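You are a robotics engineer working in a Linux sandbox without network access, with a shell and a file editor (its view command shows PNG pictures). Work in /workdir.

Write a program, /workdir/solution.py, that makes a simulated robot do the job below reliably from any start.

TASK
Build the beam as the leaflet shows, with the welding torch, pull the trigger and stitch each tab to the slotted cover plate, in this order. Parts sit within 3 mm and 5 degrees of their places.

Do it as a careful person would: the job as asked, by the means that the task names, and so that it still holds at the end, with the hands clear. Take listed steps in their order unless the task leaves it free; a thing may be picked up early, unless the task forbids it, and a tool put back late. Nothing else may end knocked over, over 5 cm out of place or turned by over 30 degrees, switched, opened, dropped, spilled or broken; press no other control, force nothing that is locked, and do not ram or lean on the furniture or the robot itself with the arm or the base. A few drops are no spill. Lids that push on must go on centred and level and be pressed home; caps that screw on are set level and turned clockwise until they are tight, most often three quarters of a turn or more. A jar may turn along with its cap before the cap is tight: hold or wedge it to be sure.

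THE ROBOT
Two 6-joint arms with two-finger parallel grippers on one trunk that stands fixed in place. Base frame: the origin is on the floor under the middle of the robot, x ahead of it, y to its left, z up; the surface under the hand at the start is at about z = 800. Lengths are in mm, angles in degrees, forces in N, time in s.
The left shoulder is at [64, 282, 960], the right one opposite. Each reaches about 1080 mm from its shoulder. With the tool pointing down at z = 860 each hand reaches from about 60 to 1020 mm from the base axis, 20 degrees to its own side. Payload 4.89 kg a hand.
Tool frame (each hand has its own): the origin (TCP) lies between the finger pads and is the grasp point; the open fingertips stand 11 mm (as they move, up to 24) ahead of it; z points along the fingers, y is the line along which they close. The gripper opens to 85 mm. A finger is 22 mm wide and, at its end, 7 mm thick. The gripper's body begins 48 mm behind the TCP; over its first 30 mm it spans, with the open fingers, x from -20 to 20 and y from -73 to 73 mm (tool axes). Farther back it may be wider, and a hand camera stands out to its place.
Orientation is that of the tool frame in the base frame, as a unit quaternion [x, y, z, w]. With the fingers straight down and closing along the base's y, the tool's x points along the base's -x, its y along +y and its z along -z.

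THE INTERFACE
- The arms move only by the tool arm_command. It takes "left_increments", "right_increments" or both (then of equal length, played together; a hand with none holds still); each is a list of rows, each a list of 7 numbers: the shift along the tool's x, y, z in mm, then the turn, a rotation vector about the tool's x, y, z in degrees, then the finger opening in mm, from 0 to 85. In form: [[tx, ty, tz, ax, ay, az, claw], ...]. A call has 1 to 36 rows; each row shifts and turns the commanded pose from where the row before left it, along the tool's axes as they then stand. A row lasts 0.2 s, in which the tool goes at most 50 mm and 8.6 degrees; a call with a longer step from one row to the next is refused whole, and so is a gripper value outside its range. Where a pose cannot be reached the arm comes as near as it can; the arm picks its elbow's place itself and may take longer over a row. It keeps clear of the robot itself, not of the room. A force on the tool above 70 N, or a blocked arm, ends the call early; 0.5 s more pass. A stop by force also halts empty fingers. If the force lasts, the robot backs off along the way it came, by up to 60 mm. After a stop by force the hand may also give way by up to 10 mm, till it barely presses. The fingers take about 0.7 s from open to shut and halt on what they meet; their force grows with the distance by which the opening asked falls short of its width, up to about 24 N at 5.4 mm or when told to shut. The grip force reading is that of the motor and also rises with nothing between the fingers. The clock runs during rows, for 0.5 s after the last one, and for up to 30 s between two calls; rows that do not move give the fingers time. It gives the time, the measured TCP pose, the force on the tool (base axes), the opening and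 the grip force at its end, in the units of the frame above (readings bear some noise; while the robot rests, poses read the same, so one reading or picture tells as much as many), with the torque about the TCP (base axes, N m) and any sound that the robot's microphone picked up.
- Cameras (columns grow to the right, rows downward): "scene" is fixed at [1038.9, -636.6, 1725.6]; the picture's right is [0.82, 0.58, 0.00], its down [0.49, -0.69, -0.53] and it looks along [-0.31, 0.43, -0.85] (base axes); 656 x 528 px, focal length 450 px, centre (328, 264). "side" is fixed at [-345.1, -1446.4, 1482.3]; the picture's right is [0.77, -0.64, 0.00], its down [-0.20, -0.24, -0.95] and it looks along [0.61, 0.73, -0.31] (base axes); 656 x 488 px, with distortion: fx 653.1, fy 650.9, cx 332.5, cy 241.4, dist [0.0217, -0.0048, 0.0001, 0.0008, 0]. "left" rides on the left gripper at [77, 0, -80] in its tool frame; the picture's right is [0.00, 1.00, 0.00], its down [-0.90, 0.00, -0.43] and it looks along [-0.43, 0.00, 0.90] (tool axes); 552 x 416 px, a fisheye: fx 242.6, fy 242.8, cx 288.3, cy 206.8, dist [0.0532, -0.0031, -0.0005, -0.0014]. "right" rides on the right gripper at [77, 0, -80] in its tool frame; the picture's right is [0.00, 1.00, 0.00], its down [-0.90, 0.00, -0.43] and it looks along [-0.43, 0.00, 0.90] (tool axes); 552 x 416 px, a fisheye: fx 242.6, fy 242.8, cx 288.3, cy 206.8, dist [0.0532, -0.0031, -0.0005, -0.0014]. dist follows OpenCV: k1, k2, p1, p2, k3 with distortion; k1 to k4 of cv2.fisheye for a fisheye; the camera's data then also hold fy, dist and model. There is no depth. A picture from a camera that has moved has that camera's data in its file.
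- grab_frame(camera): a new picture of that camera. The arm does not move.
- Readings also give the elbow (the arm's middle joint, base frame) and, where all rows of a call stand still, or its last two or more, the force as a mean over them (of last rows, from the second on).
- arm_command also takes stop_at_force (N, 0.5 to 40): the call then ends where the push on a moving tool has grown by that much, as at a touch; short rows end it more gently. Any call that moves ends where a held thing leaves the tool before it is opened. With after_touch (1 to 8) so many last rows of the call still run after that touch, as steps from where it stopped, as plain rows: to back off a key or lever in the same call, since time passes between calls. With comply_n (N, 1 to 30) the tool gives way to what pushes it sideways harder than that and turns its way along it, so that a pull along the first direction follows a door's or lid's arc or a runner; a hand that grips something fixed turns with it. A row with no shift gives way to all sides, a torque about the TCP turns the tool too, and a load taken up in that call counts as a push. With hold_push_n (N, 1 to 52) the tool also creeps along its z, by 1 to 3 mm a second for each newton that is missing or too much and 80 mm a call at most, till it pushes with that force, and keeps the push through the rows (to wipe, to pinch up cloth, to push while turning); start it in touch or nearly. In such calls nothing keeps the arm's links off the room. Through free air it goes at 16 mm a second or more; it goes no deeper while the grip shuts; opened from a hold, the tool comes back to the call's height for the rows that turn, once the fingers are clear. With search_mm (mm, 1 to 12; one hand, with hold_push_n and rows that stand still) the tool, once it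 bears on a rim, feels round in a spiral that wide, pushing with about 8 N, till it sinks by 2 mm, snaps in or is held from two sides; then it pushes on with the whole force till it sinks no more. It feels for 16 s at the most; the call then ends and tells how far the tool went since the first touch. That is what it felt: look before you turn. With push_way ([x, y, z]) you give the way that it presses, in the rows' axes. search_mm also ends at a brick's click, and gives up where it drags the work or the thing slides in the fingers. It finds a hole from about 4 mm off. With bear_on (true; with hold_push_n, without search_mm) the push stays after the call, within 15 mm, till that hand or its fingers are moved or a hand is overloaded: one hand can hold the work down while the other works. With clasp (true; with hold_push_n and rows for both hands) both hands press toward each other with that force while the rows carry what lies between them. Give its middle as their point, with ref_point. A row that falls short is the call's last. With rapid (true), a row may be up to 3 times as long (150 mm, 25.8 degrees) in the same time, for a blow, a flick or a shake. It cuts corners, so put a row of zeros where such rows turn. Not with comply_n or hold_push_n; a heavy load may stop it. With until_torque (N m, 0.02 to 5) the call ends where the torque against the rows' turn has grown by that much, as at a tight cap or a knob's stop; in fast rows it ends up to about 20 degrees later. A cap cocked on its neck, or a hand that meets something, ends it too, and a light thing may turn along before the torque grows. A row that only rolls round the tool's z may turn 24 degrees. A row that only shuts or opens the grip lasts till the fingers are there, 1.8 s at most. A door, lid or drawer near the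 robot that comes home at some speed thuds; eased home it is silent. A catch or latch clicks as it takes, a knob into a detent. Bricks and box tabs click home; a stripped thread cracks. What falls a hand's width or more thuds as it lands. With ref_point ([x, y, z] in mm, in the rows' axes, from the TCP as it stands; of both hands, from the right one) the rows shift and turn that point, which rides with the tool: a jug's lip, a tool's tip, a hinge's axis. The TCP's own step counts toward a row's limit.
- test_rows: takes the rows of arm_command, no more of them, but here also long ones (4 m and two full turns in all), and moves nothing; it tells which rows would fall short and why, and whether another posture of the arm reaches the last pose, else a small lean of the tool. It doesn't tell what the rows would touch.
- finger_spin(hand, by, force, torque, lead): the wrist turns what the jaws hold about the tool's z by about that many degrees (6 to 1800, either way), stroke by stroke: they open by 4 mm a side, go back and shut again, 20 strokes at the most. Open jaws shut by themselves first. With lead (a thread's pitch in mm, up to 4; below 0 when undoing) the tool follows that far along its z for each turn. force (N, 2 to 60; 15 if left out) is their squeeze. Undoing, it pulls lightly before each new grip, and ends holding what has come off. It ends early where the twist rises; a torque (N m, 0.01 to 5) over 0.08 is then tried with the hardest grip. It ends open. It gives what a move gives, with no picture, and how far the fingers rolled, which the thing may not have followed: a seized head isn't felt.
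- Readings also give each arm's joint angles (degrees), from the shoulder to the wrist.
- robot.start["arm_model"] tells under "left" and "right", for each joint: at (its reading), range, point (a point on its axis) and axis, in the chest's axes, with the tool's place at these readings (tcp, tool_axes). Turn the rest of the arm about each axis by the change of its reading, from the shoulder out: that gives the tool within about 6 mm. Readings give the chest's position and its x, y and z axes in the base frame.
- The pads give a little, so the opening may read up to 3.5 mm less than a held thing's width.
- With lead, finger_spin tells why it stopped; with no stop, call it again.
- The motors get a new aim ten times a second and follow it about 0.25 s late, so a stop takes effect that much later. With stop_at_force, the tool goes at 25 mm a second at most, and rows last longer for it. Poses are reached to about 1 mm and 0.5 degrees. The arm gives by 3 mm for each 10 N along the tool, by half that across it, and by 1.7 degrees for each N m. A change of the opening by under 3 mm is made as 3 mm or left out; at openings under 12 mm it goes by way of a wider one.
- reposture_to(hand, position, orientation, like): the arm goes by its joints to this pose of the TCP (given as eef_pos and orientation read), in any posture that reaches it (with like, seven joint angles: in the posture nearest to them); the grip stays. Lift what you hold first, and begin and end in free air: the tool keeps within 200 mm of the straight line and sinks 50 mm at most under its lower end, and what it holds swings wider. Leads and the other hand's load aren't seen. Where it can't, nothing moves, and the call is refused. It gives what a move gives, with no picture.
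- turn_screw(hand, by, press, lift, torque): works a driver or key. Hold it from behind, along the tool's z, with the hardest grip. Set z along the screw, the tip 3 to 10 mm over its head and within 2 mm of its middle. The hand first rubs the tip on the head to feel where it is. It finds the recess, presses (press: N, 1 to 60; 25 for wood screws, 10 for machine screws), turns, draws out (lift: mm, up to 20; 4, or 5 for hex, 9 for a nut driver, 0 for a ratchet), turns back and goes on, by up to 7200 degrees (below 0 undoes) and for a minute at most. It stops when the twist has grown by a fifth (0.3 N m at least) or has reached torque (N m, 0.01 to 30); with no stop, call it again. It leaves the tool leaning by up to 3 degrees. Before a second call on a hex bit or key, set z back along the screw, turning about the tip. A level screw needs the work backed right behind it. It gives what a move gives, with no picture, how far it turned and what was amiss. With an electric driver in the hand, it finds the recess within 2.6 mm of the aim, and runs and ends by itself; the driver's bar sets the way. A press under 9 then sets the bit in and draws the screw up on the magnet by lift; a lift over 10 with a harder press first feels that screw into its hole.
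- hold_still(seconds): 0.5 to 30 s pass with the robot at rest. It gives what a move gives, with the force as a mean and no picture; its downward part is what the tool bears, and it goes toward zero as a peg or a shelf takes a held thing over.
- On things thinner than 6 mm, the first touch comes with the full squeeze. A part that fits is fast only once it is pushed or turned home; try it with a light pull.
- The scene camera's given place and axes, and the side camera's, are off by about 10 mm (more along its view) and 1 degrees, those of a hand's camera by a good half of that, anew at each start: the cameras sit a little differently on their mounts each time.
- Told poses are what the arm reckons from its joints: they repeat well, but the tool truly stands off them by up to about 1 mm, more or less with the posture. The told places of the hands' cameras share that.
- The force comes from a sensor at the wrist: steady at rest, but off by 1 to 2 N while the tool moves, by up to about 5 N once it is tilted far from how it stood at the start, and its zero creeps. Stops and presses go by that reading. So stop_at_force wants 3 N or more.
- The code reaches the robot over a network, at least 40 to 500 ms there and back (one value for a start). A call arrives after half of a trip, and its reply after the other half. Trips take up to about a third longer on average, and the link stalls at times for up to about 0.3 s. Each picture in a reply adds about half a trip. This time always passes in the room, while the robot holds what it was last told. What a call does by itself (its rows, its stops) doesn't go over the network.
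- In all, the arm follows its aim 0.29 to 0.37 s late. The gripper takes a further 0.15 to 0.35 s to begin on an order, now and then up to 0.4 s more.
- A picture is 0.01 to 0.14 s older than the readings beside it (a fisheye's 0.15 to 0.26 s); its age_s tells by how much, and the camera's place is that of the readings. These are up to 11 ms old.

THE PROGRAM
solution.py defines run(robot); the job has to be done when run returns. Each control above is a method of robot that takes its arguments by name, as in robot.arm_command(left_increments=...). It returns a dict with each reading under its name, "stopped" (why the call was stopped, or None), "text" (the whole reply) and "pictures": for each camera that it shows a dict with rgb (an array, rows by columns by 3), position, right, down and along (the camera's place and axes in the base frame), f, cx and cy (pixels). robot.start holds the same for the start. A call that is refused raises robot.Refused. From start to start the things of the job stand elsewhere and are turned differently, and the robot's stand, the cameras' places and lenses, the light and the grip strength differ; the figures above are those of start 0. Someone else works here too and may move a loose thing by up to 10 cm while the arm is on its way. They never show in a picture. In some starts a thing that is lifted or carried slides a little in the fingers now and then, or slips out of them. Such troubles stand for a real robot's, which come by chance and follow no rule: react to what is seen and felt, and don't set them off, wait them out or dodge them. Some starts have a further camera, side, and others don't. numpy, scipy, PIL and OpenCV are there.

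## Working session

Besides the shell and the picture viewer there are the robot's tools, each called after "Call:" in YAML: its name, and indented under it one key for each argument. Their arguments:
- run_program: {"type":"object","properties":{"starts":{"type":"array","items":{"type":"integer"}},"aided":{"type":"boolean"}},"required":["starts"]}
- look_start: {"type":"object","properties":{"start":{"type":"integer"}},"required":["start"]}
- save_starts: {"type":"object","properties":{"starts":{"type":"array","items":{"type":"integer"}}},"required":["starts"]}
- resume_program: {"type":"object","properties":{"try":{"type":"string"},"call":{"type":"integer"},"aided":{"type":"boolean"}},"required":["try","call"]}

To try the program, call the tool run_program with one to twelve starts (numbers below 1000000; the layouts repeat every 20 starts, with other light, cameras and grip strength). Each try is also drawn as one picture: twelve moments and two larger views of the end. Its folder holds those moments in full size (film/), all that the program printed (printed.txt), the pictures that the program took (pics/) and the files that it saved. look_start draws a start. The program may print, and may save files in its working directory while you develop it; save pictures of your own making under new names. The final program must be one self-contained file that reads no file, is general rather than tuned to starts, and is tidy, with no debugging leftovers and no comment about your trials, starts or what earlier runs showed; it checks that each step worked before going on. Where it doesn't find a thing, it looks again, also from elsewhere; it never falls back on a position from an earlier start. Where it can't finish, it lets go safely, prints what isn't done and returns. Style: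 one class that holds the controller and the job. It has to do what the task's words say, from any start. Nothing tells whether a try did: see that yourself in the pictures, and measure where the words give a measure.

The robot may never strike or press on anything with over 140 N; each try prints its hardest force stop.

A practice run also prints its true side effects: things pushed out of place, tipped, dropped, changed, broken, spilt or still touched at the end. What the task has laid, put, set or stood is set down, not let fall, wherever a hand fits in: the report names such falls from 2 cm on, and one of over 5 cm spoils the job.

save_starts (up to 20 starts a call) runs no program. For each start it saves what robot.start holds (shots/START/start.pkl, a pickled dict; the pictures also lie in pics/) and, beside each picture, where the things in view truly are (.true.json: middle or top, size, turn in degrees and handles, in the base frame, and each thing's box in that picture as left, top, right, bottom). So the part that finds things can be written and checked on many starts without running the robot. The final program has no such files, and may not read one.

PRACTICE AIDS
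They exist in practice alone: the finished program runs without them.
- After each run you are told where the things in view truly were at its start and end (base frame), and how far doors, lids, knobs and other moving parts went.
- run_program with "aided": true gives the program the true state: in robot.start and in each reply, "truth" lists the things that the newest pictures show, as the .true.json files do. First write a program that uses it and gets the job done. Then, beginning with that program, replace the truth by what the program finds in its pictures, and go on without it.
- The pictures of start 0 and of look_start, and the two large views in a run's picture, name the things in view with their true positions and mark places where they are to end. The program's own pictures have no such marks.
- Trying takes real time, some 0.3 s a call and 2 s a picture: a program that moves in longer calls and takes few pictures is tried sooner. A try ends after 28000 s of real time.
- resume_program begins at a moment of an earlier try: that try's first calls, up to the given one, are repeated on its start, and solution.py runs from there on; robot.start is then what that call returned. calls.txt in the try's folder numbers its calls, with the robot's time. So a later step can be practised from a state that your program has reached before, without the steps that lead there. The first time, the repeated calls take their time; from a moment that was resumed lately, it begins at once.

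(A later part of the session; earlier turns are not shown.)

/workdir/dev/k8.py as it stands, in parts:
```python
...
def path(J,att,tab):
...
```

Call:
run_program:
  starts: [100,101,102,103,104,105,106,107,108,109,110,111]

```text
start 100: the program ran to its end; ended at 795 s after 403 calls; force stops 0; side effects: none; picture: runs/092_start100/film.png
truly, at the start (base frame, mm): long notched rail middle [665.0, 197.0, 829.0], turned 0.0 degrees; long notched rail middle [665.0, 157.0, 829.0], turned 0.0 degrees; short cross rib middle [584.0, 87.0, 831.0], turned -90.0 degrees; short cross rib middle [638.0, 87.0, 831.0], turned -90.0 degrees; short cross rib middle [692.0, 87.0, 831.0], turned -90.0 degrees; short cross rib middle [746.0, 87.0, 831.0], turned -90.0 degrees; slotted cover plate middle [665.0, -9.0, 827.0], turned 0.0 degrees; welding torch middle [795.0, -341.0, 814.0], turned -144.0 degrees; welding magnet middle [605.0, 276.0, 808.0], turned 10.0 degrees; beam jig middle [635.0, -185.0, 813.0], turned -90.0 degrees; beam parts board middle [665.0, 85.0, 812.0], turned -90.0 degrees; trigger mode dial middle [780.0, 395.0, 1068.0], turned to 0.0 degrees (shut 0.0, open 70.0); steel test coupon middle [600.0, -385.0, 803.0], turned -86.0 degrees; magnetic earth clamp middle [595.0, 415.0, 831.0], turned -90.0 degrees; steel test coupon middle [682.0, -393.0, 803.0], turned -94.0 degrees; gas nozzle middle [770.0, -167.0, 813.0], turned -144.0 degrees
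truly, at the end (base frame, mm): long notched rail middle [615.0, -187.0, 832.0], turned -90.0 degrees; long notched rail middle [655.0, -187.0, 832.0], turned -90.0 degrees; short cross rib middle [636.0, -262.0, 834.0], turned 0.0 degrees; short cross rib middle [636.0, -212.0, 834.0], turned 0.0 degrees; short cross rib middle [636.0, -161.0, 834.0], turned 0.0 degrees; short cross rib middle [635.0, -111.0, 834.0], turned 0.0 degrees; slotted cover plate middle [635.0, -187.0, 854.0], turned -90.0 degrees; welding torch middle [791.0, -340.0, 814.0], turned -143.0 degrees; magnetic earth clamp middle [595.0, 415.0, 831.0], turned -90.0 degrees; steel test coupon middle [600.0, -385.0, 803.0], turned -86.0 degrees; welding magnet middle [605.0, 276.0, 808.0], turned 10.0 degrees; wire brush middle [595.0, -650.0, 820.0], turned 93.0 degrees; trigger mode dial middle [780.0, 395.0, 1068.0], turned to 0.0 degrees (shut 0.0, open 70.0); steel test coupon middle [682.0, -393.0, 803.0], turned -94.0 degrees; gas test button middle [782.0, 462.0, 985.0], slid to -0.0 (shut 0.0, open 4.0); current dial middle [780.0, 515.0, 1068.0], turned to 100.0 degrees (shut 0.0, open 200.0)
truly, parts that move: trigger mode dial turns from 0 (shut) to 70 (open) degrees: 0 at the start, 0 to 0 on the way, 0 at the end; gas test button slides from 0 (shut) to 4 (open) mm: -0 at the start, -0 to -0 on the way, -0 at the end; current dial turns from 0 (shut) to 200 (open) degrees: 100 at the start, 100 to 100 on the way, 100 at the end; torch trigger slides from 0 (shut) to 4 (open) mm: -0 at the start, -0 to 4.1 on the way, -0 at the end
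The beam is built, each tab is stitched and the torch is back in its place.

start 101: the program ran to its end; ended at 745 s after 339 calls; force stops 0; side effects: none; picture: runs/092_start101/film.png
truly, at the start (base frame, mm): long notched rail middle [615.0, 297.0, 829.0], turned 0.0 degrees; long notched rail middle [615.0, 257.0, 829.0], turned 0.0 degrees; short cross rib middle [534.0, 187.0, 831.0], turned -90.0 degrees; short cross rib middle [588.0, 187.0, 831.0], turned -90.0 degrees; short cross rib middle [642.0, 187.0, 831.0], turned -90.0 degrees; short cross rib middle [696.0, 187.0, 831.0], turned -90.0 degrees; slotted cover plate middle [615.0, 91.0, 827.0], turned 0.0 degrees; welding torch middle [745.0, -241.0, 814.0], turned -144.0 degrees; steel test coupon middle [550.0, -285.0, 803.0], turned -86.0 degrees; beam jig middle [585.0, -85.0, 813.0], turned -90.0 degrees; steel test coupon middle [713.0, -313.0, 803.0], turned -113.0 degrees; torch trigger middle [761.0, -318.0, 815.0], slid to -0.0 (shut 0.0, open 4.0); beam parts board middle [615.0, 185.0, 812.0], turned -90.0 degrees; gas nozzle middle [720.0, -67.0, 813.0], turned -144.0 degrees; welding magnet middle [555.0, 376.0, 808.0], turned 10.0 degrees; trigger mode dial middle [730.0, 495.0, 1068.0], turned to 0.0 degrees (shut 0.0, open 70.0)
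truly, at the end (base frame, mm): long notched rail middle [565.0, -88.0, 832.0], turned -90.0 degrees; long notched rail middle [605.0, -88.0, 832.0], turned -90.0 degrees; short cross rib middle [585.0, -163.0, 835.0], turned 0.0 degrees; short cross rib middle [585.0, -113.0, 834.0], turned 0.0 degrees; short cross rib middle [585.0, -63.0, 835.0], turned 0.0 degrees; short cross rib middle [585.0, -13.0, 835.0], turned 0.0 degrees; slotted cover plate middle [585.0, -88.0, 855.0], turned -90.0 degrees; welding torch middle [743.0, -241.0, 814.0], turned -144.0 degrees; welding magnet middle [555.0, 376.0, 808.0], turned 10.0 degrees; wire brush middle [545.0, -550.0, 820.0], turned 93.0 degrees; magnetic earth clamp middle [545.0, 515.0, 831.0], turned -90.0 degrees; steel test coupon middle [550.0, -285.0, 803.0], turned -86.0 degrees; trigger mode dial middle [730.0, 495.0, 1068.0], turned to 0.0 degrees (shut 0.0, open 70.0); pliers middle [632.0, -512.0, 808.0], turned -82.0 degrees; gas test button middle [733.0, 562.0, 985.0], slid to -0.0 (shut 0.0, open 4.0); current dial middle [730.0, 615.0, 1068.0], turned to 100.0 degrees (shut 0.0, open 200.0)
truly, parts that move: torch trigger slides from 0 (shut) to 4 (open) mm: -0 at the start, -0 to 4.1 on the way, -0 at the end; trigger mode dial turns from 0 (shut) to 70 (open) degrees: 0 at the start, 0 to 0 on the way, 0 at the end; gas test button slides from 0 (shut) to 4 (open) mm: -0 at the start, -0 to -0 on the way, -0 at the end; current dial turns from 0 (shut) to 200 (open) degrees: 100 at the start, 100 to 100 on the way, 100 at the end
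The beam is built, each tab is stitched and the torch is back in its place.

start 102: the program ran to its end; ended at 637 s after 342 calls; force stops 0; side effects: none; picture: runs/092_start102/film.png
truly, at the start (base frame, mm): long notched rail middle [601.0, 245.0, 829.0], turned 1.0 degrees; long notched rail middle [602.0, 205.0, 829.0], turned 1.0 degrees; short cross rib middle [522.0, 134.0, 831.0], turned -89.0 degrees; short cross rib middle [576.0, 135.0, 831.0], turned -89.0 degrees; short cross rib middle [630.0, 135.0, 831.0], turned -89.0 degrees; short cross rib middle [684.0, 136.0, 831.0], turned -89.0 degrees; slotted cover plate middle [604.0, 39.0, 827.0], turned 1.0 degrees; welding torch middle [745.0, -291.0, 814.0], turned -144.0 degrees; beam jig middle [585.0, -135.0, 813.0], turned -90.0 degrees; beam parts board middle [603.0, 133.0, 812.0], turned -89.0 degrees; steel test coupon middle [550.0, -335.0, 803.0], turned -86.0 degrees; welding magnet middle [555.0, 326.0, 808.0], turned 10.0 degrees; trigger mode dial middle [730.0, 445.0, 1068.0], turned to 0.0 degrees (shut 0.0, open 70.0); steel test coupon middle [695.0, -348.0, 803.0], turned -95.0 degrees; gas nozzle middle [720.0, -117.0, 813.0], turned -144.0 degrees; magnetic earth clamp middle [545.0, 465.0, 831.0], turned -90.0 degrees
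truly, at the end (base frame, mm): long notched rail middle [566.0, -136.0, 832.0], turned -90.0 degrees; long notched rail middle [605.0, -136.0, 832.0], turned -90.0 degrees; short cross rib middle [585.0, -211.0, 834.0], turned 0.0 degrees; short cross rib middle [586.0, -161.0, 834.0], turned 0.0 degrees; short cross rib middle [586.0, -111.0, 834.0], turned 0.0 degrees; short cross rib middle [586.0, -61.0, 834.0], turned 0.0 degrees; slotted cover plate middle [585.0, -136.0, 854.0], turned -90.0 degrees; welding torch middle [743.0, -291.0, 814.0], turned -144.0 degrees; magnetic earth clamp middle [545.0, 465.0, 831.0], turned -90.0 degrees; welding magnet middle [555.0, 326.0, 808.0], turned 10.0 degrees; steel test coupon middle [550.0, -335.0, 803.0], turned -86.0 degrees; wire brush middle [545.0, -600.0, 820.0], turned 93.0 degrees; trigger mode dial middle [730.0, 445.0, 1068.0], turned to 0.0 degrees (shut 0.0, open 70.0); current dial middle [730.0, 565.0, 1068.0], turned to 100.0 degrees (shut 0.0, open 200.0); pliers middle [632.0, -562.0, 808.0], turned -82.0 degrees; welder power switch middle [730.0, 580.0, 985.0], turned to 90.0 degrees (shut 0.0, open 90.0)
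truly, parts that move: trigger mode dial turns from 0 (shut) to 70 (open) degrees: 0 at the start, 0 to 0 on the way, 0 at the end; gas test button slides from 0 (shut) to 4 (open) mm: -0 at the start, -0 to -0 on the way, -0 at the end; current dial turns from 0 (shut) to 200 (open) degrees: 100 at the start, 100 to 100 on the way, 100 at the end; torch trigger slides from 0 (shut) to 4 (open) mm: -0 at the start, -0 to 4 on the way, -0 at the end; welder power switch turns from 0 (shut) to 90 (open) degrees: 90 at the start, 90 to 90 on the way, 90 at the end
The beam is built, each tab is stitched and the torch is back in its place.

start 103: the program ran to its end; ended at 807 s after 370 calls; force stops 0; side effects: none; picture: runs/092_start103/film.png
truly, at the start (base frame, mm): long notched rail middle [615.0, 247.0, 829.0], turned 0.0 degrees; long notched rail middle [615.0, 207.0, 829.0], turned 0.0 degrees; short cross rib middle [534.0, 137.0, 831.0], turned -90.0 degrees; short cross rib middle [588.0, 137.0, 831.0], turned -90.0 degrees; short cross rib middle [642.0, 137.0, 831.0], turned -90.0 degrees; short cross rib middle [696.0, 137.0, 831.0], turned -90.0 degrees; slotted cover plate middle [615.0, 41.0, 827.0], turned 0.0 degrees; welding torch middle [745.0, -291.0, 814.0], turned -144.0 degrees; steel test coupon middle [550.0, -335.0, 803.0], turned -86.0 degrees; beam jig middle [585.0, -135.0, 813.0], turned -90.0 degrees; beam parts board middle [615.0, 135.0, 812.0], turned -90.0 degrees; trigger mode dial middle [730.0, 445.0, 1068.0], turned to 0.0 degrees (shut 0.0, open 70.0); welding magnet middle [555.0, 326.0, 808.0], turned 10.0 degrees; steel test coupon middle [693.0, -368.0, 803.0], turned -99.0 degrees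; gas nozzle middle [720.0, -117.0, 813.0], turned -144.0 degrees; torch trigger middle [761.0, -368.0, 815.0], slid to -0.0 (shut 0.0, open 4.0)
truly, at the end (base frame, mm): long notched rail middle [565.0, -135.0, 832.0], turned -90.0 degrees; long notched rail middle [605.0, -135.0, 832.0], turned -90.0 degrees; short cross rib middle [585.0, -210.0, 834.0], turned 0.0 degrees; short cross rib middle [586.0, -160.0, 834.0], turned 0.0 degrees; short cross rib middle [585.0, -110.0, 834.0], turned 0.0 degrees; short cross rib middle [585.0, -61.0, 835.0], turned 0.0 degrees; slotted cover plate middle [585.0, -135.0, 855.0], turned -90.0 degrees; welding torch middle [743.0, -291.0, 814.0], turned -144.0 degrees; magnetic earth clamp middle [545.0, 465.0, 831.0], turned -90.0 degrees; welding magnet middle [555.0, 326.0, 808.0], turned 10.0 degrees; steel test coupon middle [550.0, -335.0, 803.0], turned -86.0 degrees; wire brush middle [545.0, -600.0, 820.0], turned 93.0 degrees; trigger mode dial middle [730.0, 445.0, 1068.0], turned to 0.0 degrees (shut 0.0, open 70.0); gas test button middle [733.0, 512.0, 985.0], slid to -0.0 (shut 0.0, open 4.0); current dial middle [730.0, 565.0, 1068.0], turned to 100.0 degrees (shut 0.0, open 200.0); pliers middle [632.0, -562.0, 808.0], turned -82.0 degrees
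truly, parts that move: trigger mode dial turns from 0 (shut) to 70 (open) degrees: 0 at the start, 0 to 0 on the way, 0 at the end; torch trigger slides from 0 (shut) to 4 (open) mm: -0 at the start, -0 to 4.1 on the way, -0 at the end; gas test button slides from 0 (shut) to 4 (open) mm: -0 at the start, -0 to -0 on the way, -0 at the end; current dial turns from 0 (shut) to 200 (open) degrees: 100 at the start, 100 to 100 on the way, 100 at the end
The beam is built, each tab is stitched and the torch is back in its place.

start 104: the program ran to its end; ended at 710 s after 339 calls; force stops 0; side effects: none; picture: runs/092_start104/film.png
truly, at the start (base frame, mm): long notched rail middle [715.0, 347.0, 829.0], turned 0.0 degrees; long notched rail middle [715.0, 307.0, 829.0], turned 0.0 degrees; short cross rib middle [634.0, 237.0, 831.0], turned -90.0 degrees; short cross rib middle [688.0, 237.0, 831.0], turned -90.0 degrees; short cross rib middle [742.0, 237.0, 831.0], turned -90.0 degrees; short cross rib middle [796.0, 237.0, 831.0], turned -90.0 degrees; slotted cover plate middle [715.0, 141.0, 827.0], turned 0.0 degrees; welding torch middle [845.0, -191.0, 814.0], turned -144.0 degrees; welding magnet middle [655.0, 426.0, 808.0], turned 10.0 degrees; magnetic earth clamp middle [645.0, 565.0, 831.0], turned -90.0 degrees; steel test coupon middle [650.0, -235.0, 803.0], turned -86.0 degrees; trigger mode dial middle [830.0, 545.0, 1068.0], turned to 0.0 degrees (shut 0.0, open 70.0); gas test button middle [833.0, 612.0, 985.0], slid to -0.0 (shut 0.0, open 4.0); steel test coupon middle [800.0, -244.0, 803.0], turned -88.0 degrees; beam jig middle [685.0, -35.0, 813.0], turned -90.0 degrees; current dial middle [830.0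, 665.0, 1068.0], turned to 100.0 degrees (shut 0.0, open 200.0)
truly, at the end (base frame, mm): long notched rail middle [665.0, -36.0, 832.0], turned -90.0 degrees; long notched rail middle [705.0, -36.0, 832.0], turned -90.0 degrees; short cross rib middle [685.0, -110.0, 834.0], turned 0.0 degrees; short cross rib middle [685.0, -60.0, 835.0], turned 0.0 degrees; short cross rib middle [685.0, -11.0, 835.0], turned 0.0 degrees; short cross rib middle [686.0, 39.0, 835.0], turned 0.0 degrees; slotted cover plate middle [685.0, -35.0, 855.0], turned -90.0 degrees; welding torch middle [842.0, -191.0, 814.0], turned -143.0 degrees; wire brush middle [645.0, -500.0, 820.0], turned 93.0 degrees; welding magnet middle [655.0, 426.0, 808.0], turned 10.0 degrees; magnetic earth clamp middle [645.0, 565.0, 831.0], turned -90.0 degrees; steel test coupon middle [650.0, -235.0, 803.0], turned -86.0 degrees; pliers middle [732.0, -462.0, 808.0], turned -82.0 degrees; beam parts board middle [715.0, 235.0, 812.0], turned -90.0 degrees
truly, parts that move: trigger mode dial turns from 0 (shut) to 70 (open) degrees: 0 at the start, 0 to 0 on the way, 0 at the end; gas test button slides from 0 (shut) to 4 (open) mm: -0 at the start, -0 to -0 on the way, -0 at the end; current dial turns from 0 (shut) to 200 (open) degrees: 100 at the start, 100 to 100 on the way, 100 at the end; torch trigger slides from 0 (shut) to 4 (open) mm: -0 at the start, -0 to 4 on the way, -0 at the end
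The beam is built, each tab is stitched and the torch is back in its place.

start 105: the program ran to its end; ended at 636 s after 325 calls; force stops 0; side effects: none; picture: runs/092_start105/film.png
truly, at the start (base frame, mm): long notched rail middle [715.0, 197.0, 829.0], turned 0.0 degrees; long notched rail middle [715.0, 157.0, 829.0], turned 0.0 degrees; short cross rib middle [634.0, 87.0, 831.0], turned -90.0 degrees; short cross rib middle [688.0, 87.0, 831.0], turned -90.0 degrees; short cross rib middle [742.0, 87.0, 831.0], turned -90.0 degrees; short cross rib middle [796.0, 87.0, 831.0], turned -90.0 degrees; slotted cover plate middle [715.0, -9.0, 827.0], turned 0.0 degrees; welding torch middle [845.0, -341.0, 814.0], turned -144.0 degrees; welding magnet middle [655.0, 276.0, 808.0], turned 10.0 degrees; beam parts board middle [715.0, 85.0, 812.0], turned -90.0 degrees; steel test coupon middle [650.0, -385.0, 803.0], turned -86.0 degrees; beam jig middle [685.0, -185.0, 813.0], turned -90.0 degrees; magnetic earth clamp middle [645.0, 415.0, 831.0], turned -90.0 degrees; steel test coupon middle [773.0, -418.0, 803.0], turned -118.0 degrees; trigger mode dial middle [830.0, 395.0, 1068.0], turned to 0.0 degrees (shut 0.0, open 70.0); wire brush middle [645.0, -650.0, 820.0], turned 93.0 degrees
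truly, at the end (base frame, mm): long notched rail middle [665.0, -185.0, 832.0], turned -90.0 degrees; long notched rail middle [705.0, -185.0, 832.0], turned -90.0 degrees; short cross rib middle [685.0, -260.0, 834.0], turned 0.0 degrees; short cross rib middle [685.0, -210.0, 834.0], turned 0.0 degrees; short cross rib middle [685.0, -160.0, 834.0], turned 0.0 degrees; short cross rib middle [685.0, -110.0, 834.0], turned 0.0 degrees; slotted cover plate middle [685.0, -186.0, 854.0], turned -90.0 degrees; welding torch middle [841.0, -341.0, 814.0], turned -143.0 degrees; magnetic earth clamp middle [645.0, 415.0, 831.0], turned -90.0 degrees; steel test coupon middle [650.0, -385.0, 803.0], turned -86.0 degrees; welding magnet middle [655.0, 276.0, 808.0], turned 10.0 degrees; wire brush middle [645.0, -650.0, 820.0], turned 93.0 degrees; trigger mode dial middle [830.0, 395.0, 1068.0], turned to 0.0 degrees (shut 0.0, open 70.0); beam jig middle [685.0, -185.0, 813.0], turned -90.0 degrees; gas test button middle [832.0, 462.0, 985.0], slid to -0.0 (shut 0.0, open 4.0); current dial middle [830.0, 515.0, 1068.0], turned to 100.0 degrees (shut 0.0, open 200.0)
truly, parts that move: trigger mode dial turns from 0 (shut) to 70 (open) degrees: 0 at the start, 0 to 0 on the way, 0 at the end; torch trigger slides from 0 (shut) to 4 (open) mm: -0 at the start, -0 to 4.1 on the way, -0 at the end; gas test button slides from 0 (shut) to 4 (open) mm: -0 at the start, -0 to -0 on the way, -0 at the end; current dial turns from 0 (shut) to 200 (open) degrees: 100 at the start, 100 to 100 on the way, 100 at the end
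The beam is built, each tab is stitched and the torch is back in its place.

start 106: the program ran to its end; ended at 597 s after 339 calls; force stops 0; side effects: none; picture: runs/092_start106/film.png
truly, at the start (base frame, mm): long notched rail middle [615.0, 347.0, 829.0], turned 0.0 degrees; long notched rail middle [615.0, 307.0, 829.0], turned 0.0 degrees; short cross rib middle [534.0, 237.0, 831.0], turned -90.0 degrees; short cross rib middle [588.0, 237.0, 831.0], turned -90.0 degrees; short cross rib middle [642.0, 237.0, 831.0], turned -90.0 degrees; short cross rib middle [696.0, 237.0, 831.0], turned -90.0 degrees; slotted cover plate middle [615.0, 141.0, 827.0], turned 0.0 degrees; welding torch middle [745.0, -191.0, 814.0], turned -144.0 degrees; trigger mode dial middle [730.0, 545.0, 1068.0], turned to 0.0 degrees (shut 0.0, open 70.0); steel test coupon middle [550.0, -235.0, 803.0], turned -86.0 degrees; beam jig middle [585.0, -35.0, 813.0], turned -90.0 degrees; steel test coupon middle [658.0, -241.0, 803.0], turned -109.0 degrees; gas nozzle middle [720.0, -17.0, 813.0], turned -144.0 degrees; beam parts board middle [615.0, 235.0, 812.0], turned -90.0 degrees; welding magnet middle [555.0, 426.0, 808.0], turned 10.0 degrees; torch trigger middle [761.0, -268.0, 815.0], slid to -0.0 (shut 0.0, open 4.0)
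truly, at the end (base frame, mm): long notched rail middle [565.0, -36.0, 832.0], turned -90.0 degrees; long notched rail middle [605.0, -35.0, 832.0], turned -90.0 degrees; short cross rib middle [585.0, -110.0, 834.0], turned 0.0 degrees; short cross rib middle [585.0, -60.0, 834.0], turned 0.0 degrees; short cross rib middle [585.0, -10.0, 834.0], turned 0.0 degrees; short cross rib middle [585.0, 39.0, 834.0], turned 0.0 degrees; slotted cover plate middle [585.0, -35.0, 854.0], turned -90.0 degrees; welding torch middle [742.0, -190.0, 814.0], turned -144.0 degrees; wire brush middle [545.0, -500.0, 820.0], turned 93.0 degrees; welding magnet middle [555.0, 426.0, 808.0], turned 10.0 degrees; magnetic earth clamp middle [545.0, 565.0, 831.0], turned -90.0 degrees; steel test coupon middle [550.0, -235.0, 803.0], turned -86.0 degrees; pliers middle [632.0, -462.0, 808.0], turned -82.0 degrees; beam parts board middle [615.0, 235.0, 812.0], turned -90.0 degrees; steel test coupon middle [658.0, -241.0, 803.0], turned -109.0 degrees; spare gas nozzle middle [545.0, -700.0, 819.0], turned -90.0 degrees
truly, parts that move: trigger mode dial turns from 0 (shut) to 70 (open) degrees: 0 at the start, 0 to 0 on the way, 0 at the end; torch trigger slides from 0 (shut) to 4 (open) mm: -0 at the start, -0 to 4.1 on the way, -0 at the end
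The beam is built, each tab is stitched and the torch is back in its place.

start 107: the program ran to its end; ended at 694 s after 329 calls; force stops 0; side effects: none; picture: runs/092_start107/film.png
truly, at the start (base frame, mm): long notched rail middle [665.0, 247.0, 829.0], turned 0.0 degrees; long notched rail middle [665.0, 207.0, 829.0], turned 0.0 degrees; short cross rib middle [584.0, 137.0, 831.0], turned -90.0 degrees; short cross rib middle [638.0, 137.0, 831.0], turned -90.0 degrees; short cross rib middle [692.0, 137.0, 831.0], turned -90.0 degrees; short cross rib middle [746.0, 137.0, 831.0], turned -90.0 degrees; slotted cover plate middle [665.0, 41.0, 827.0], turned 0.0 degrees; welding torch middle [795.0, -291.0, 814.0], turned -144.0 degrees; welding magnet middle [605.0, 326.0, 808.0], turned 10.0 degrees; beam parts board middle [665.0, 135.0, 812.0], turned -90.0 degrees; trigger mode dial middle [780.0, 445.0, 1068.0], turned to 0.0 degrees (shut 0.0, open 70.0); magnetic earth clamp middle [595.0, 465.0, 831.0], turned -90.0 degrees; beam jig middle [635.0, -135.0, 813.0], turned -90.0 degrees; gas test button middle [783.0, 512.0, 985.0], slid to -0.0 (shut 0.0, open 4.0); leaflet middle [915.0, 110.0, 933.0], turned -90.0 degrees; steel test coupon middle [600.0, -335.0, 803.0], turned -86.0 degrees
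truly, at the end (base frame, mm): long notched rail middle [615.0, -135.0, 832.0], turned -90.0 degrees; long notched rail middle [655.0, -135.0, 832.0], turned -90.0 degrees; short cross rib middle [635.0, -210.0, 834.0], turned 1.0 degrees; short cross rib middle [635.0, -160.0, 834.0], turned 0.0 degrees; short cross rib middle [635.0, -110.0, 834.0], turned 0.0 degrees; short cross rib middle [635.0, -60.0, 834.0], turned 0.0 degrees; slotted cover plate middle [635.0, -135.0, 854.0], turned -90.0 degrees; welding torch middle [793.0, -291.0, 814.0], turned -144.0 degrees; magnetic earth clamp middle [595.0, 465.0, 831.0], turned -90.0 degrees; welding magnet middle [605.0, 326.0, 808.0], turned 10.0 degrees; steel test coupon middle [600.0, -335.0, 803.0], turned -86.0 degrees; wire brush middle [595.0, -600.0, 820.0], turned 93.0 degrees; trigger mode dial middle [780.0, 445.0, 1068.0], turned to 0.0 degrees (shut 0.0, open 70.0); steel test coupon middle [693.0, -356.0, 803.0], turned -102.0 degrees; pliers middle [678.0, -564.0, 808.0], turned -91.0 degrees; current dial middle [780.0, 565.0, 1068.0], turned to 100.0 degrees (shut 0.0, open 200.0)
truly, parts that move: trigger mode dial turns from 0 (shut) to 70 (open) degrees: 0 at the start, 0 to 0 on the way, 0 at the end; gas test button slides from 0 (shut) to 4 (open) mm: -0 at the start, -0 to -0 on the way, -0 at the end; torch trigger slides from 0 (shut) to 4 (open) mm: -0 at the start, -0 to 4.1 on the way, -0 at the end; current dial turns from 0 (shut) to 200 (open) degrees: 100 at the start, 100 to 100 on the way, 100 at the end
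The beam is built, each tab is stitched and the torch is back in its place.

start 108: the program ran to its end; ended at 613 s after 326 calls; force stops 0; side effects: none; picture: runs/092_start108/film.png
truly, at the start (base frame, mm): long notched rail middle [615.0, 247.0, 829.0], turned 0.0 degrees; long notched rail middle [615.0, 207.0, 829.0], turned 0.0 degrees; short cross rib middle [534.0, 137.0, 831.0], turned -90.0 degrees; short cross rib middle [588.0, 137.0, 831.0], turned -90.0 degrees; short cross rib middle [642.0, 137.0, 831.0], turned -90.0 degrees; short cross rib middle [696.0, 137.0, 831.0], turned -90.0 degrees; slotted cover plate middle [615.0, 41.0, 827.0], turned 0.0 degrees; welding torch middle [745.0, -291.0, 814.0], turned -144.0 degrees; beam parts board middle [615.0, 135.0, 812.0], turned -90.0 degrees; welding magnet middle [555.0, 326.0, 808.0], turned 10.0 degrees; beam jig middle [585.0, -135.0, 813.0], turned -90.0 degrees; trigger mode dial middle [730.0, 445.0, 1068.0], turned to 0.0 degrees (shut 0.0, open 70.0); steel test coupon middle [550.0, -335.0, 803.0], turned -86.0 degrees; magnetic earth clamp middle [545.0, 465.0, 831.0], turned -90.0 degrees; gas nozzle middle [720.0, -117.0, 813.0], turned -144.0 degrees; steel test coupon middle [645.0, -361.0, 803.0], turned -85.0 degrees
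truly, at the end (base frame, mm): long notched rail middle [565.0, -135.0, 832.0], turned -90.0 degrees; long notched rail middle [605.0, -135.0, 832.0], turned -90.0 degrees; short cross rib middle [585.0, -210.0, 834.0], turned 0.0 degrees; short cross rib middle [585.0, -160.0, 834.0], turned 0.0 degrees; short cross rib middle [585.0, -110.0, 834.0], turned 0.0 degrees; short cross rib middle [585.0, -60.0, 834.0], turned 0.0 degrees; slotted cover plate middle [585.0, -135.0, 854.0], turned -90.0 degrees; welding torch middle [742.0, -290.0, 814.0], turned -144.0 degrees; magnetic earth clamp middle [545.0, 465.0, 831.0], turned -90.0 degrees; welding magnet middle [555.0, 326.0, 808.0], turned 10.0 degrees; steel test coupon middle [550.0, -335.0, 803.0], turned -86.0 degrees; wire brush middle [545.0, -600.0, 820.0], turned 93.0 degrees; trigger mode dial middle [730.0, 445.0, 1068.0], turned to 0.0 degrees (shut 0.0, open 70.0); steel test coupon middle [645.0, -361.0, 803.0], turned -85.0 degrees; gas test button middle [733.0, 512.0, 985.0], slid to -0.0 (shut 0.0, open 4.0); current dial middle [730.0, 565.0, 1068.0], turned to 100.0 degrees (shut 0.0, open 200.0)
truly, parts that move: trigger mode dial turns from 0 (shut) to 70 (open) degrees: 0 at the start, 0 to 0 on the way, 0 at the end; gas test button slides from 0 (shut) to 4 (open) mm: -0 at the start, -0 to -0 on the way, -0 at the end; current dial turns from 0 (shut) to 200 (open) degrees: 100 at the start, 100 to 100 on the way, 100 at the end; torch trigger slides from 0 (shut) to 4 (open) mm: -0 at the start, -0 to 4 on the way, -0 at the end
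The beam is built, each tab is stitched and the torch is back in its place.

start 109: the program ran to its end; ended at 596 s after 313 calls; force stops 0; side effects: none; picture: runs/092_start109/film.png
truly, at the start (base frame, mm): long notched rail middle [665.0, 297.0, 829.0], turned 0.0 degrees; long notched rail middle [665.0, 257.0, 829.0], turned 0.0 degrees; short cross rib middle [584.0, 187.0, 831.0], turned -90.0 degrees; short cross rib middle [638.0, 187.0, 831.0], turned -90.0 degrees; short cross rib middle [692.0, 187.0, 831.0], turned -90.0 degrees; short cross rib middle [746.0, 187.0, 831.0], turned -90.0 degrees; slotted cover plate middle [665.0, 91.0, 827.0], turned 0.0 degrees; welding torch middle [795.0, -241.0, 814.0], turned -144.0 degrees; trigger mode dial middle [780.0, 495.0, 1068.0], turned to 0.0 degrees (shut 0.0, open 70.0); gas test button middle [783.0, 562.0, 985.0], slid to -0.0 (shut 0.0, open 4.0); welding magnet middle [605.0, 376.0, 808.0], turned 10.0 degrees; current dial middle [780.0, 615.0, 1068.0], turned to 100.0 degrees (shut 0.0, open 200.0); magnetic earth clamp middle [595.0, 515.0, 831.0], turned -90.0 degrees; welder power switch middle [780.0, 630.0, 985.0], turned to 90.0 degrees (shut 0.0, open 90.0); steel test coupon middle [600.0, -285.0, 803.0], turned -86.0 degrees; beam jig middle [635.0, -85.0, 813.0], turned -90.0 degrees
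truly, at the end (base frame, mm): long notched rail middle [615.0, -85.0, 832.0], turned -90.0 degrees; long notched rail middle [655.0, -85.0, 832.0], turned -90.0 degrees; short cross rib middle [636.0, -160.0, 834.0], turned 0.0 degrees; short cross rib middle [635.0, -110.0, 835.0], turned 0.0 degrees; short cross rib middle [635.0, -60.0, 835.0], turned 0.0 degrees; short cross rib middle [636.0, -10.0, 835.0], turned 0.0 degrees; slotted cover plate middle [635.0, -85.0, 855.0], turned -90.0 degrees; welding torch middle [794.0, -241.0, 814.0], turned -144.0 degrees; welding magnet middle [605.0, 376.0, 808.0], turned 10.0 degrees; wire brush middle [595.0, -550.0, 820.0], turned 93.0 degrees; magnetic earth clamp middle [595.0, 515.0, 831.0], turned -90.0 degrees; steel test coupon middle [600.0, -285.0, 803.0], turned -86.0 degrees; pliers middle [682.0, -512.0, 808.0], turned -82.0 degrees; trigger mode dial middle [780.0, 495.0, 1068.0], turned to 0.0 degrees (shut 0.0, open 70.0); steel test coupon middle [720.0, -313.0, 803.0], turned -110.0 degrees; beam parts board middle [665.0, 185.0, 812.0], turned -90.0 degrees
truly, parts that move: trigger mode dial turns from 0 (shut) to 70 (open) degrees: 0 at the start, 0 to 0 on the way, 0 at the end; gas test button slides from 0 (shut) to 4 (open) mm: -0 at the start, -0 to -0 on the way, -0 at the end; current dial turns from 0 (shut) to 200 (open) degrees: 100 at the start, 100 to 100 on the way, 100 at the end; welder power switch turns from 0 (shut) to 90 (open) degrees: 90 at the start, 90 to 90 on the way, 90 at the end; torch trigger slides from 0 (shut) to 4 (open) mm: -0 at the start, -0 to 4 on the way, -0 at the end
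The beam is built, each tab is stitched and the torch is back in its place.

start 110: the program ran to its end; ended at 569 s after 313 calls; force stops 0; side effects: none; picture: runs/092_start110/film.png
truly, at the start (base frame, mm): long notched rail middle [615.0, 297.0, 829.0], turned 0.0 degrees; long notched rail middle [615.0, 257.0, 829.0], turned 0.0 degrees; short cross rib middle [534.0, 187.0, 831.0], turned -90.0 degrees; short cross rib middle [588.0, 187.0, 831.0], turned -90.0 degrees; short cross rib middle [642.0, 187.0, 831.0], turned -90.0 degrees; short cross rib middle [696.0, 187.0, 831.0], turned -90.0 degrees; slotted cover plate middle [615.0, 91.0, 827.0], turned 0.0 degrees; welding torch middle [745.0, -241.0, 814.0], turned -144.0 degrees; trigger mode dial middle [730.0, 495.0, 1068.0], turned to 0.0 degrees (shut 0.0, open 70.0); beam jig middle [585.0, -85.0, 813.0], turned -90.0 degrees; steel test coupon middle [550.0, -285.0, 803.0], turned -86.0 degrees; beam parts board middle [615.0, 185.0, 812.0], turned -90.0 degrees; welding magnet middle [555.0, 376.0, 808.0], turned 10.0 degrees; gas nozzle middle [720.0, -67.0, 813.0], turned -144.0 degrees; gas test button middle [733.0, 562.0, 985.0], slid to -0.0 (shut 0.0, open 4.0); steel test coupon middle [704.0, -303.0, 803.0], turned -96.0 degrees
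truly, at the end (base frame, mm): long notched rail middle [565.0, -86.0, 832.0], turned -90.0 degrees; long notched rail middle [605.0, -86.0, 832.0], turned -90.0 degrees; short cross rib middle [585.0, -160.0, 834.0], turned 0.0 degrees; short cross rib middle [585.0, -111.0, 834.0], turned 0.0 degrees; short cross rib middle [585.0, -61.0, 834.0], turned 0.0 degrees; short cross rib middle [585.0, -11.0, 834.0], turned 0.0 degrees; slotted cover plate middle [585.0, -85.0, 854.0], turned -90.0 degrees; welding torch middle [743.0, -241.0, 814.0], turned -144.0 degrees; welding magnet middle [555.0, 376.0, 808.0], turned 10.0 degrees; magnetic earth clamp middle [545.0, 515.0, 831.0], turned -90.0 degrees; wire brush middle [545.0, -550.0, 820.0], turned 93.0 degrees; steel test coupon middle [550.0, -285.0, 803.0], turned -86.0 degrees; pliers middle [632.0, -512.0, 808.0], turned -82.0 degrees; beam parts board middle [615.0, 185.0, 812.0], turned -90.0 degrees; steel test coupon middle [704.0, -303.0, 803.0], turned -96.0 degrees; torch trigger middle [759.0, -317.0, 815.0], slid to -0.0 (shut 0.0, open 4.0)
truly, parts that move: trigger mode dial turns from 0 (shut) to 70 (open) degrees: 0 at the start, 0 to 0 on the way, 0 at the end; gas test button slides from 0 (shut) to 4 (open) mm: -0 at the start, -0 to -0 on the way, -0 at the end; torch trigger slides from 0 (shut) to 4 (open) mm: -0 at the start, -0 to 4 on the way, -0 at the end; current dial turns from 0 (shut) to 200 (open) degrees: 100 at the start, 100 to 100 on the way, 100 at the end
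The beam is built, each tab is stitched and the torch is back in its place.

start 111: the program ran to its end; ended at 647 s after 345 calls; force stops 0; side effects: none; picture: runs/092_start111/film.png
truly, at the start (base frame, mm): long notched rail middle [665.0, 297.0, 829.0], turned 0.0 degrees; long notched rail middle [665.0, 257.0, 829.0], turned 0.0 degrees; short cross rib middle [584.0, 187.0, 831.0], turned -90.0 degrees; short cross rib middle [638.0, 187.0, 831.0], turned -90.0 degrees; short cross rib middle [692.0, 187.0, 831.0], turned -90.0 degrees; short cross rib middle [746.0, 187.0, 831.0], turned -90.0 degrees; slotted cover plate middle [665.0, 91.0, 827.0], turned 0.0 degrees; welding torch middle [795.0, -241.0, 814.0], turned -144.0 degrees; steel test coupon middle [600.0, -285.0, 803.0], turned -86.0 degrees; welding magnet middle [605.0, 376.0, 808.0], turned 10.0 degrees; beam jig middle [635.0, -85.0, 813.0], turned -90.0 degrees; magnetic earth clamp middle [595.0, 515.0, 831.0], turned -90.0 degrees; trigger mode dial middle [780.0, 495.0, 1068.0], turned to 0.0 degrees (shut 0.0, open 70.0); steel test coupon middle [747.0, -308.0, 803.0], turned -112.0 degrees; beam parts board middle [665.0, 185.0, 812.0], turned -90.0 degrees; torch trigger middle [811.0, -318.0, 815.0], slid to -0.0 (shut 0.0, open 4.0)
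truly, at the end (base frame, mm): long notched rail middle [615.0, -85.0, 832.0], turned -90.0 degrees; long notched rail middle [655.0, -85.0, 832.0], turned -90.0 degrees; short cross rib middle [635.0, -160.0, 834.0], turned 0.0 degrees; short cross rib middle [635.0, -110.0, 834.0], turned 0.0 degrees; short cross rib middle [635.0, -60.0, 834.0], turned 0.0 degrees; short cross rib middle [635.0, -10.0, 834.0], turned 0.0 degrees; slotted cover plate middle [635.0, -85.0, 854.0], turned -90.0 degrees; welding torch middle [792.0, -241.0, 814.0], turned -143.0 degrees; welding magnet middle [605.0, 376.0, 808.0], turned 10.0 degrees; wire brush middle [595.0, -550.0, 820.0], turned 93.0 degrees; magnetic earth clamp middle [595.0, 515.0, 831.0], turned -90.0 degrees; steel test coupon middle [600.0, -285.0, 803.0], turned -86.0 degrees; pliers middle [682.0, -512.0, 808.0], turned -82.0 degrees; trigger mode dial middle [780.0, 495.0, 1068.0], turned to 0.0 degrees (shut 0.0, open 70.0); gas test button middle [783.0, 562.0, 985.0], slid to -0.0 (shut 0.0, open 4.0); beam parts board middle [665.0, 185.0, 812.0], turned -90.0 degrees
truly, parts that move: trigger mode dial turns from 0 (shut) to 70 (open) degrees: 0 at the start, 0 to 0 on the way, 0 at the end; torch trigger slides from 0 (shut) to 4 (open) mm: -0 at the start, -0 to 4 on the way, -0 at the end; gas test button slides from 0 (shut) to 4 (open) mm: -0 at the start, -0 to -0 on the way, -0 at the end
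The beam is built, each tab is stitched and the torch is back in its place.
```

```bash
cd /workdir; python dev/fin.py 092
```

```text
092_start100 4 The beam is built, each tab is stitched and the torch is back in its place.
092_start101 4 The beam is built, each tab is stitched and the torch is back in its place.
092_start102 4 The beam is built, each tab is stitched and the torch is back in its place.
092_start103 4 The beam is built, each tab is stitched and the torch is back in its place.
092_start104 4 The beam is built, each tab is stitched and the torch is back in its place.
092_start105 4 The beam is built, each tab is stitched and the torch is back in its place.
092_start106 4 The beam is built, each tab is stitched and the torch is back in its place.
092_start107 4 The beam is built, each tab is stitched and the torch is back in its place.
092_start108 4 The beam is built, each tab is stitched and the torch is back in its place.
092_start109 4 The beam is built, each tab is stitched and the torch is back in its place.
092_start110 4 The beam is built, each tab is stitched and the torch is back in its place.
092_start111 4 The beam is built, each tab is stitched and the torch is back in its place.
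```

View /workdir/pics/a.png

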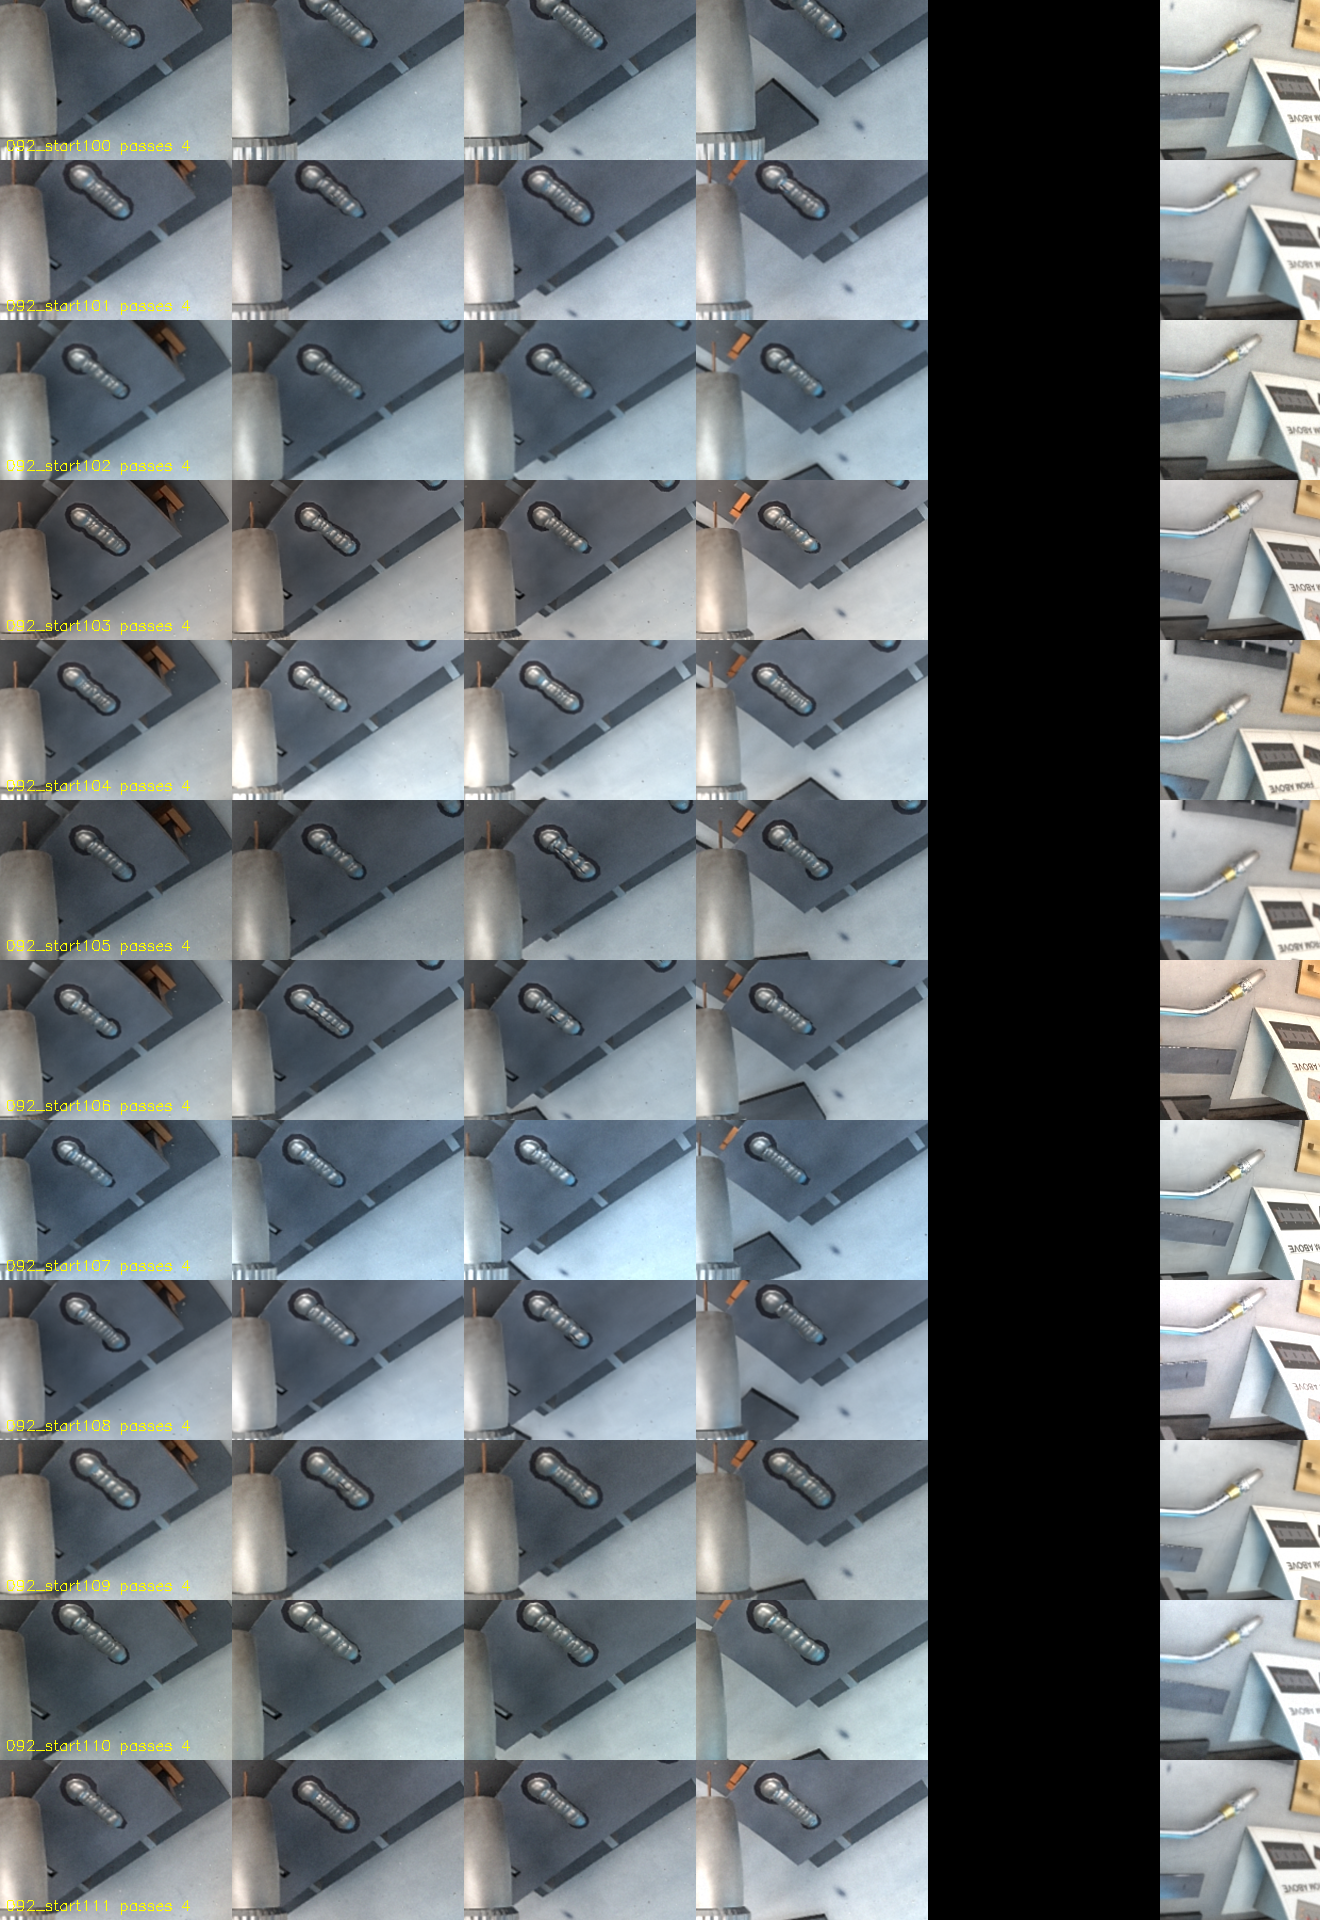

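```bash
cd /workdir && sed -n 1,58p src/p2_see.py; cat runs/092_start101/pics/0[3-4]*_left.json | head -60 | tr -d ' \n'; echo; python - <<'E'
import glob,re
# jig drift seen in dev runs
import pickle,numpy as np,os
for d in sorted(glob.glob('/workdir/runs/091*')+glob.glob('/workdir/runs/07[145]*')+glob.glob('/workdir/runs/069*')):
    if not os.path.exists(d+'/log.txt'): continue
    big=[];last=''
    for l in open(d+'/log.txt'):
        w=l.split()
        if w[1:2]==['pic']: last=' '.join(w[2:])
        if w[1:3]==['refresh','jig'] or w[1:2]==['work']:
            x=[float(t) for t in re.findall(r'-?\d+\.?\d*',l[l.index('['):])]
            if np.hypot(*x[:2])>1.3 and x[3]>.62 and 'stitch_tabs' not in last: big.append((w[0],x[:3],last))
    if big: print(os.path.basename(d),big)
E
```

```text
    # ------------------------------------------------------------------ seeing

    def view_of(self, picture, hand=None):
        """A picture with its camera's told pose and, for a hand camera, the outline of the gripper before it."""
        told = np.eye(4)
        told[:3] = np.array([picture[key] for key in ('right', 'down', 'along', 'position')], float).T
        left, _, right = np.linalg.svd(told[:3, :3])
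        told[:3, :3] = left @ right
        rgb = np.asarray(picture['rgb'], np.float32)
        view = SimpleNamespace(hand=hand, told=told, rgb=rgb / max(np.percentile(rgb, 85), 30.),
                               focal=vec(picture['f'], picture.get('fy', picture['f'])),
                               centre=vec(picture['cx'], picture['cy']), dist=picture.get('dist'),
                               fisheye=picture.get('model') == 'fisheye', tool=None, screens=[])
        if hand:
            view.tool = self.measured(hand)
            told[:3, 3] = view.tool[:3, 3] + told[:3, :3] @ CAMERA_OFFSET
            view.screens = [(self.gripper_boxes(self.width(h)), self.measured(h)) for h in HANDS]
            view.screens += [(WRIST, self.measured(h)) for h in HANDS if h != hand]
        return view

    @staticmethod
    def gripper_boxes(opening):
        half, tip = opening / 2, fingertips(opening) + 1
        boxes = [(-24, 24, -48, 48, -120, -45)]
        for s in (-1, 1):
            boxes += [(-13, 13, s * (half - .5), s * (half + 11), tip - 42, tip + 2),
                      (-15, 15, s * (half + 2), s * (half + 20), tip - 45, tip - 12),
                      (-21, 21, s * max(half - 22, 3), s * (half + 42), -75, tip - 38)]
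        return np.sort(np.array(boxes, float).reshape(-1, 3, 2), axis=2)

    def camera(self, view):
        return view.told @ self.mount[view.hand] if view.hand else view.told

    def project(self, view, points, camera=None):
        """Pixels of base-frame points."""
        camera = self.camera(view) if camera is None else camera
        p = (points - camera[:3, 3]) @ camera[:3, :3]
        if not view.fisheye:
            return view.centre + view.focal * p[..., :2] / np.maximum(p[..., 2:], 1e-6)
        r = np.hypot(p[..., 0], p[..., 1]) + 1e-9
        angle = np.arctan2(r, p[..., 2])
        bent = angle * (1 + angle ** 2 * np.polyval(view.dist[3::-1], np.minimum(angle, 1.4) ** 2))
        return view.centre + view.focal * p[..., :2] * (bent / r)[..., None]

    @staticmethod
    def in_picture(view, pixels, margin=5):
        height, width = view.rgb.shape[:2]
        inside = ((pixels > margin) & (pixels < vec(width, height) - 1 - margin)).all(-1)
        if view.fisheye:
            inside &= np.linalg.norm(pixels - view.centre, axis=-1) < .5 * width - 4 - margin
        return inside

    def in_sight(self, view, points, screens=()):
        """Which points are in the picture and hidden by none of the (boxes, pose) screens."""
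        clear = self.in_picture(view, self.project(view, points))
        for boxes, T in [*view.screens, *screens]:
            back = inv(T)
{"position":[421.7,-83.1,944.9],"right":[-0.0006,1.0,-0.0015],"down":[0.6337,0.0016,0.7736],"along":[0.7736,-0.0005,-0.6337],"f":242.6,"cx":288.3,"cy":206.8,"fy":242.8,"dist":[0.0532,-0.0031,-0.0005,-0.0014],"model":"fisheye","age_s":0.173}{"position":[512.9,-172.9,960.8],"right":[-0.0029,1.0,-0.0014],"down":[0.9031,0.0033,0.4293],"along":[0.4293,0.0,-0.9031],"f":242.6,"cx":288.3,"cy":206.8,"fy":242.8,"dist":[0.0532,-0.0031,-0.0005,-0.0014],"model":"fisheye","age_s":0.172}{"position":[570.4,-193.7,982.6],"right":[-0.9845,0.1754,0.002],"down":[0.1589,0.8867,0.4341],"along":[0.0743,0.4277,-0.9009],"f":242.6,"cx":288.3,"cy":206.8,"fy":242.8,"dist":[0.0532,-0.0031,-0.0005,-0.0014],"model":"fisheye","age_s":0.175}{"position":[571.9,171.5,1179.3],"right":[-0.0027,1.0,0.0012],"down":[0.9036,0.002,0.4282],"along":[0.4282,0.0022,-0.9036],"f":242.6,"cx":288.3,"cy":206.8,"fy":242.8,"dist":[0.0532,-0.0031,-0.0005,-0.0014],"model":"fisheye","age_s":0.197}{"position":[537.1,223.2,1005.0],"right":[-0.0031,1.0,0.0053],"down":[0.9028,0.0005,0.4302],"along":[0.4302,0.0061,-0.9027],"f":242.6,"cx":288.3,"cy":206.8,"fy":242.8,"dist":[0.0532,-0.0031,-0.0005,-0.0014],"model":"fisheye","age_s":0.188}
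071_start58 [('208s', [-1.35, -0.11, -0.13], '25 left seated look_beside look_from')]
074_start75 [('538s', [-0.07, 1.38, -0.31], '54 right insert line_up look_from')]
074_start79 [('197s', [-2.36, -0.12, 0.1], '22 left seated look_beside look_from')]
074_start82 [('210s', [-1.87, -0.05, 0.15], '22 left seated look_beside look_from')]
075_start83 [('137s', [-1.51, 0.05, -0.1], '18 left seated look_beside look_from')]
075_start85 [('523s', [-1.49, 0.28, 0.07], '61 left see_work see_nozzle see_nozzle'), ('547s', [-1.35, -0.07, -0.15], '65 left see_work see_nozzle see_nozzle')]
075_start92 [('473s', [1.66, 0.21, -0.1], '61 left see_work see_nozzle see_nozzle')]
075_start95 [('518s', [1.47, 0.02, 0.13], '59 left see_work see_nozzle see_nozzle')]
091_start75 [('701s', [-1.39, 0.32, -0.0], '78 left see_work see_nozzle see_nozzle')]
```

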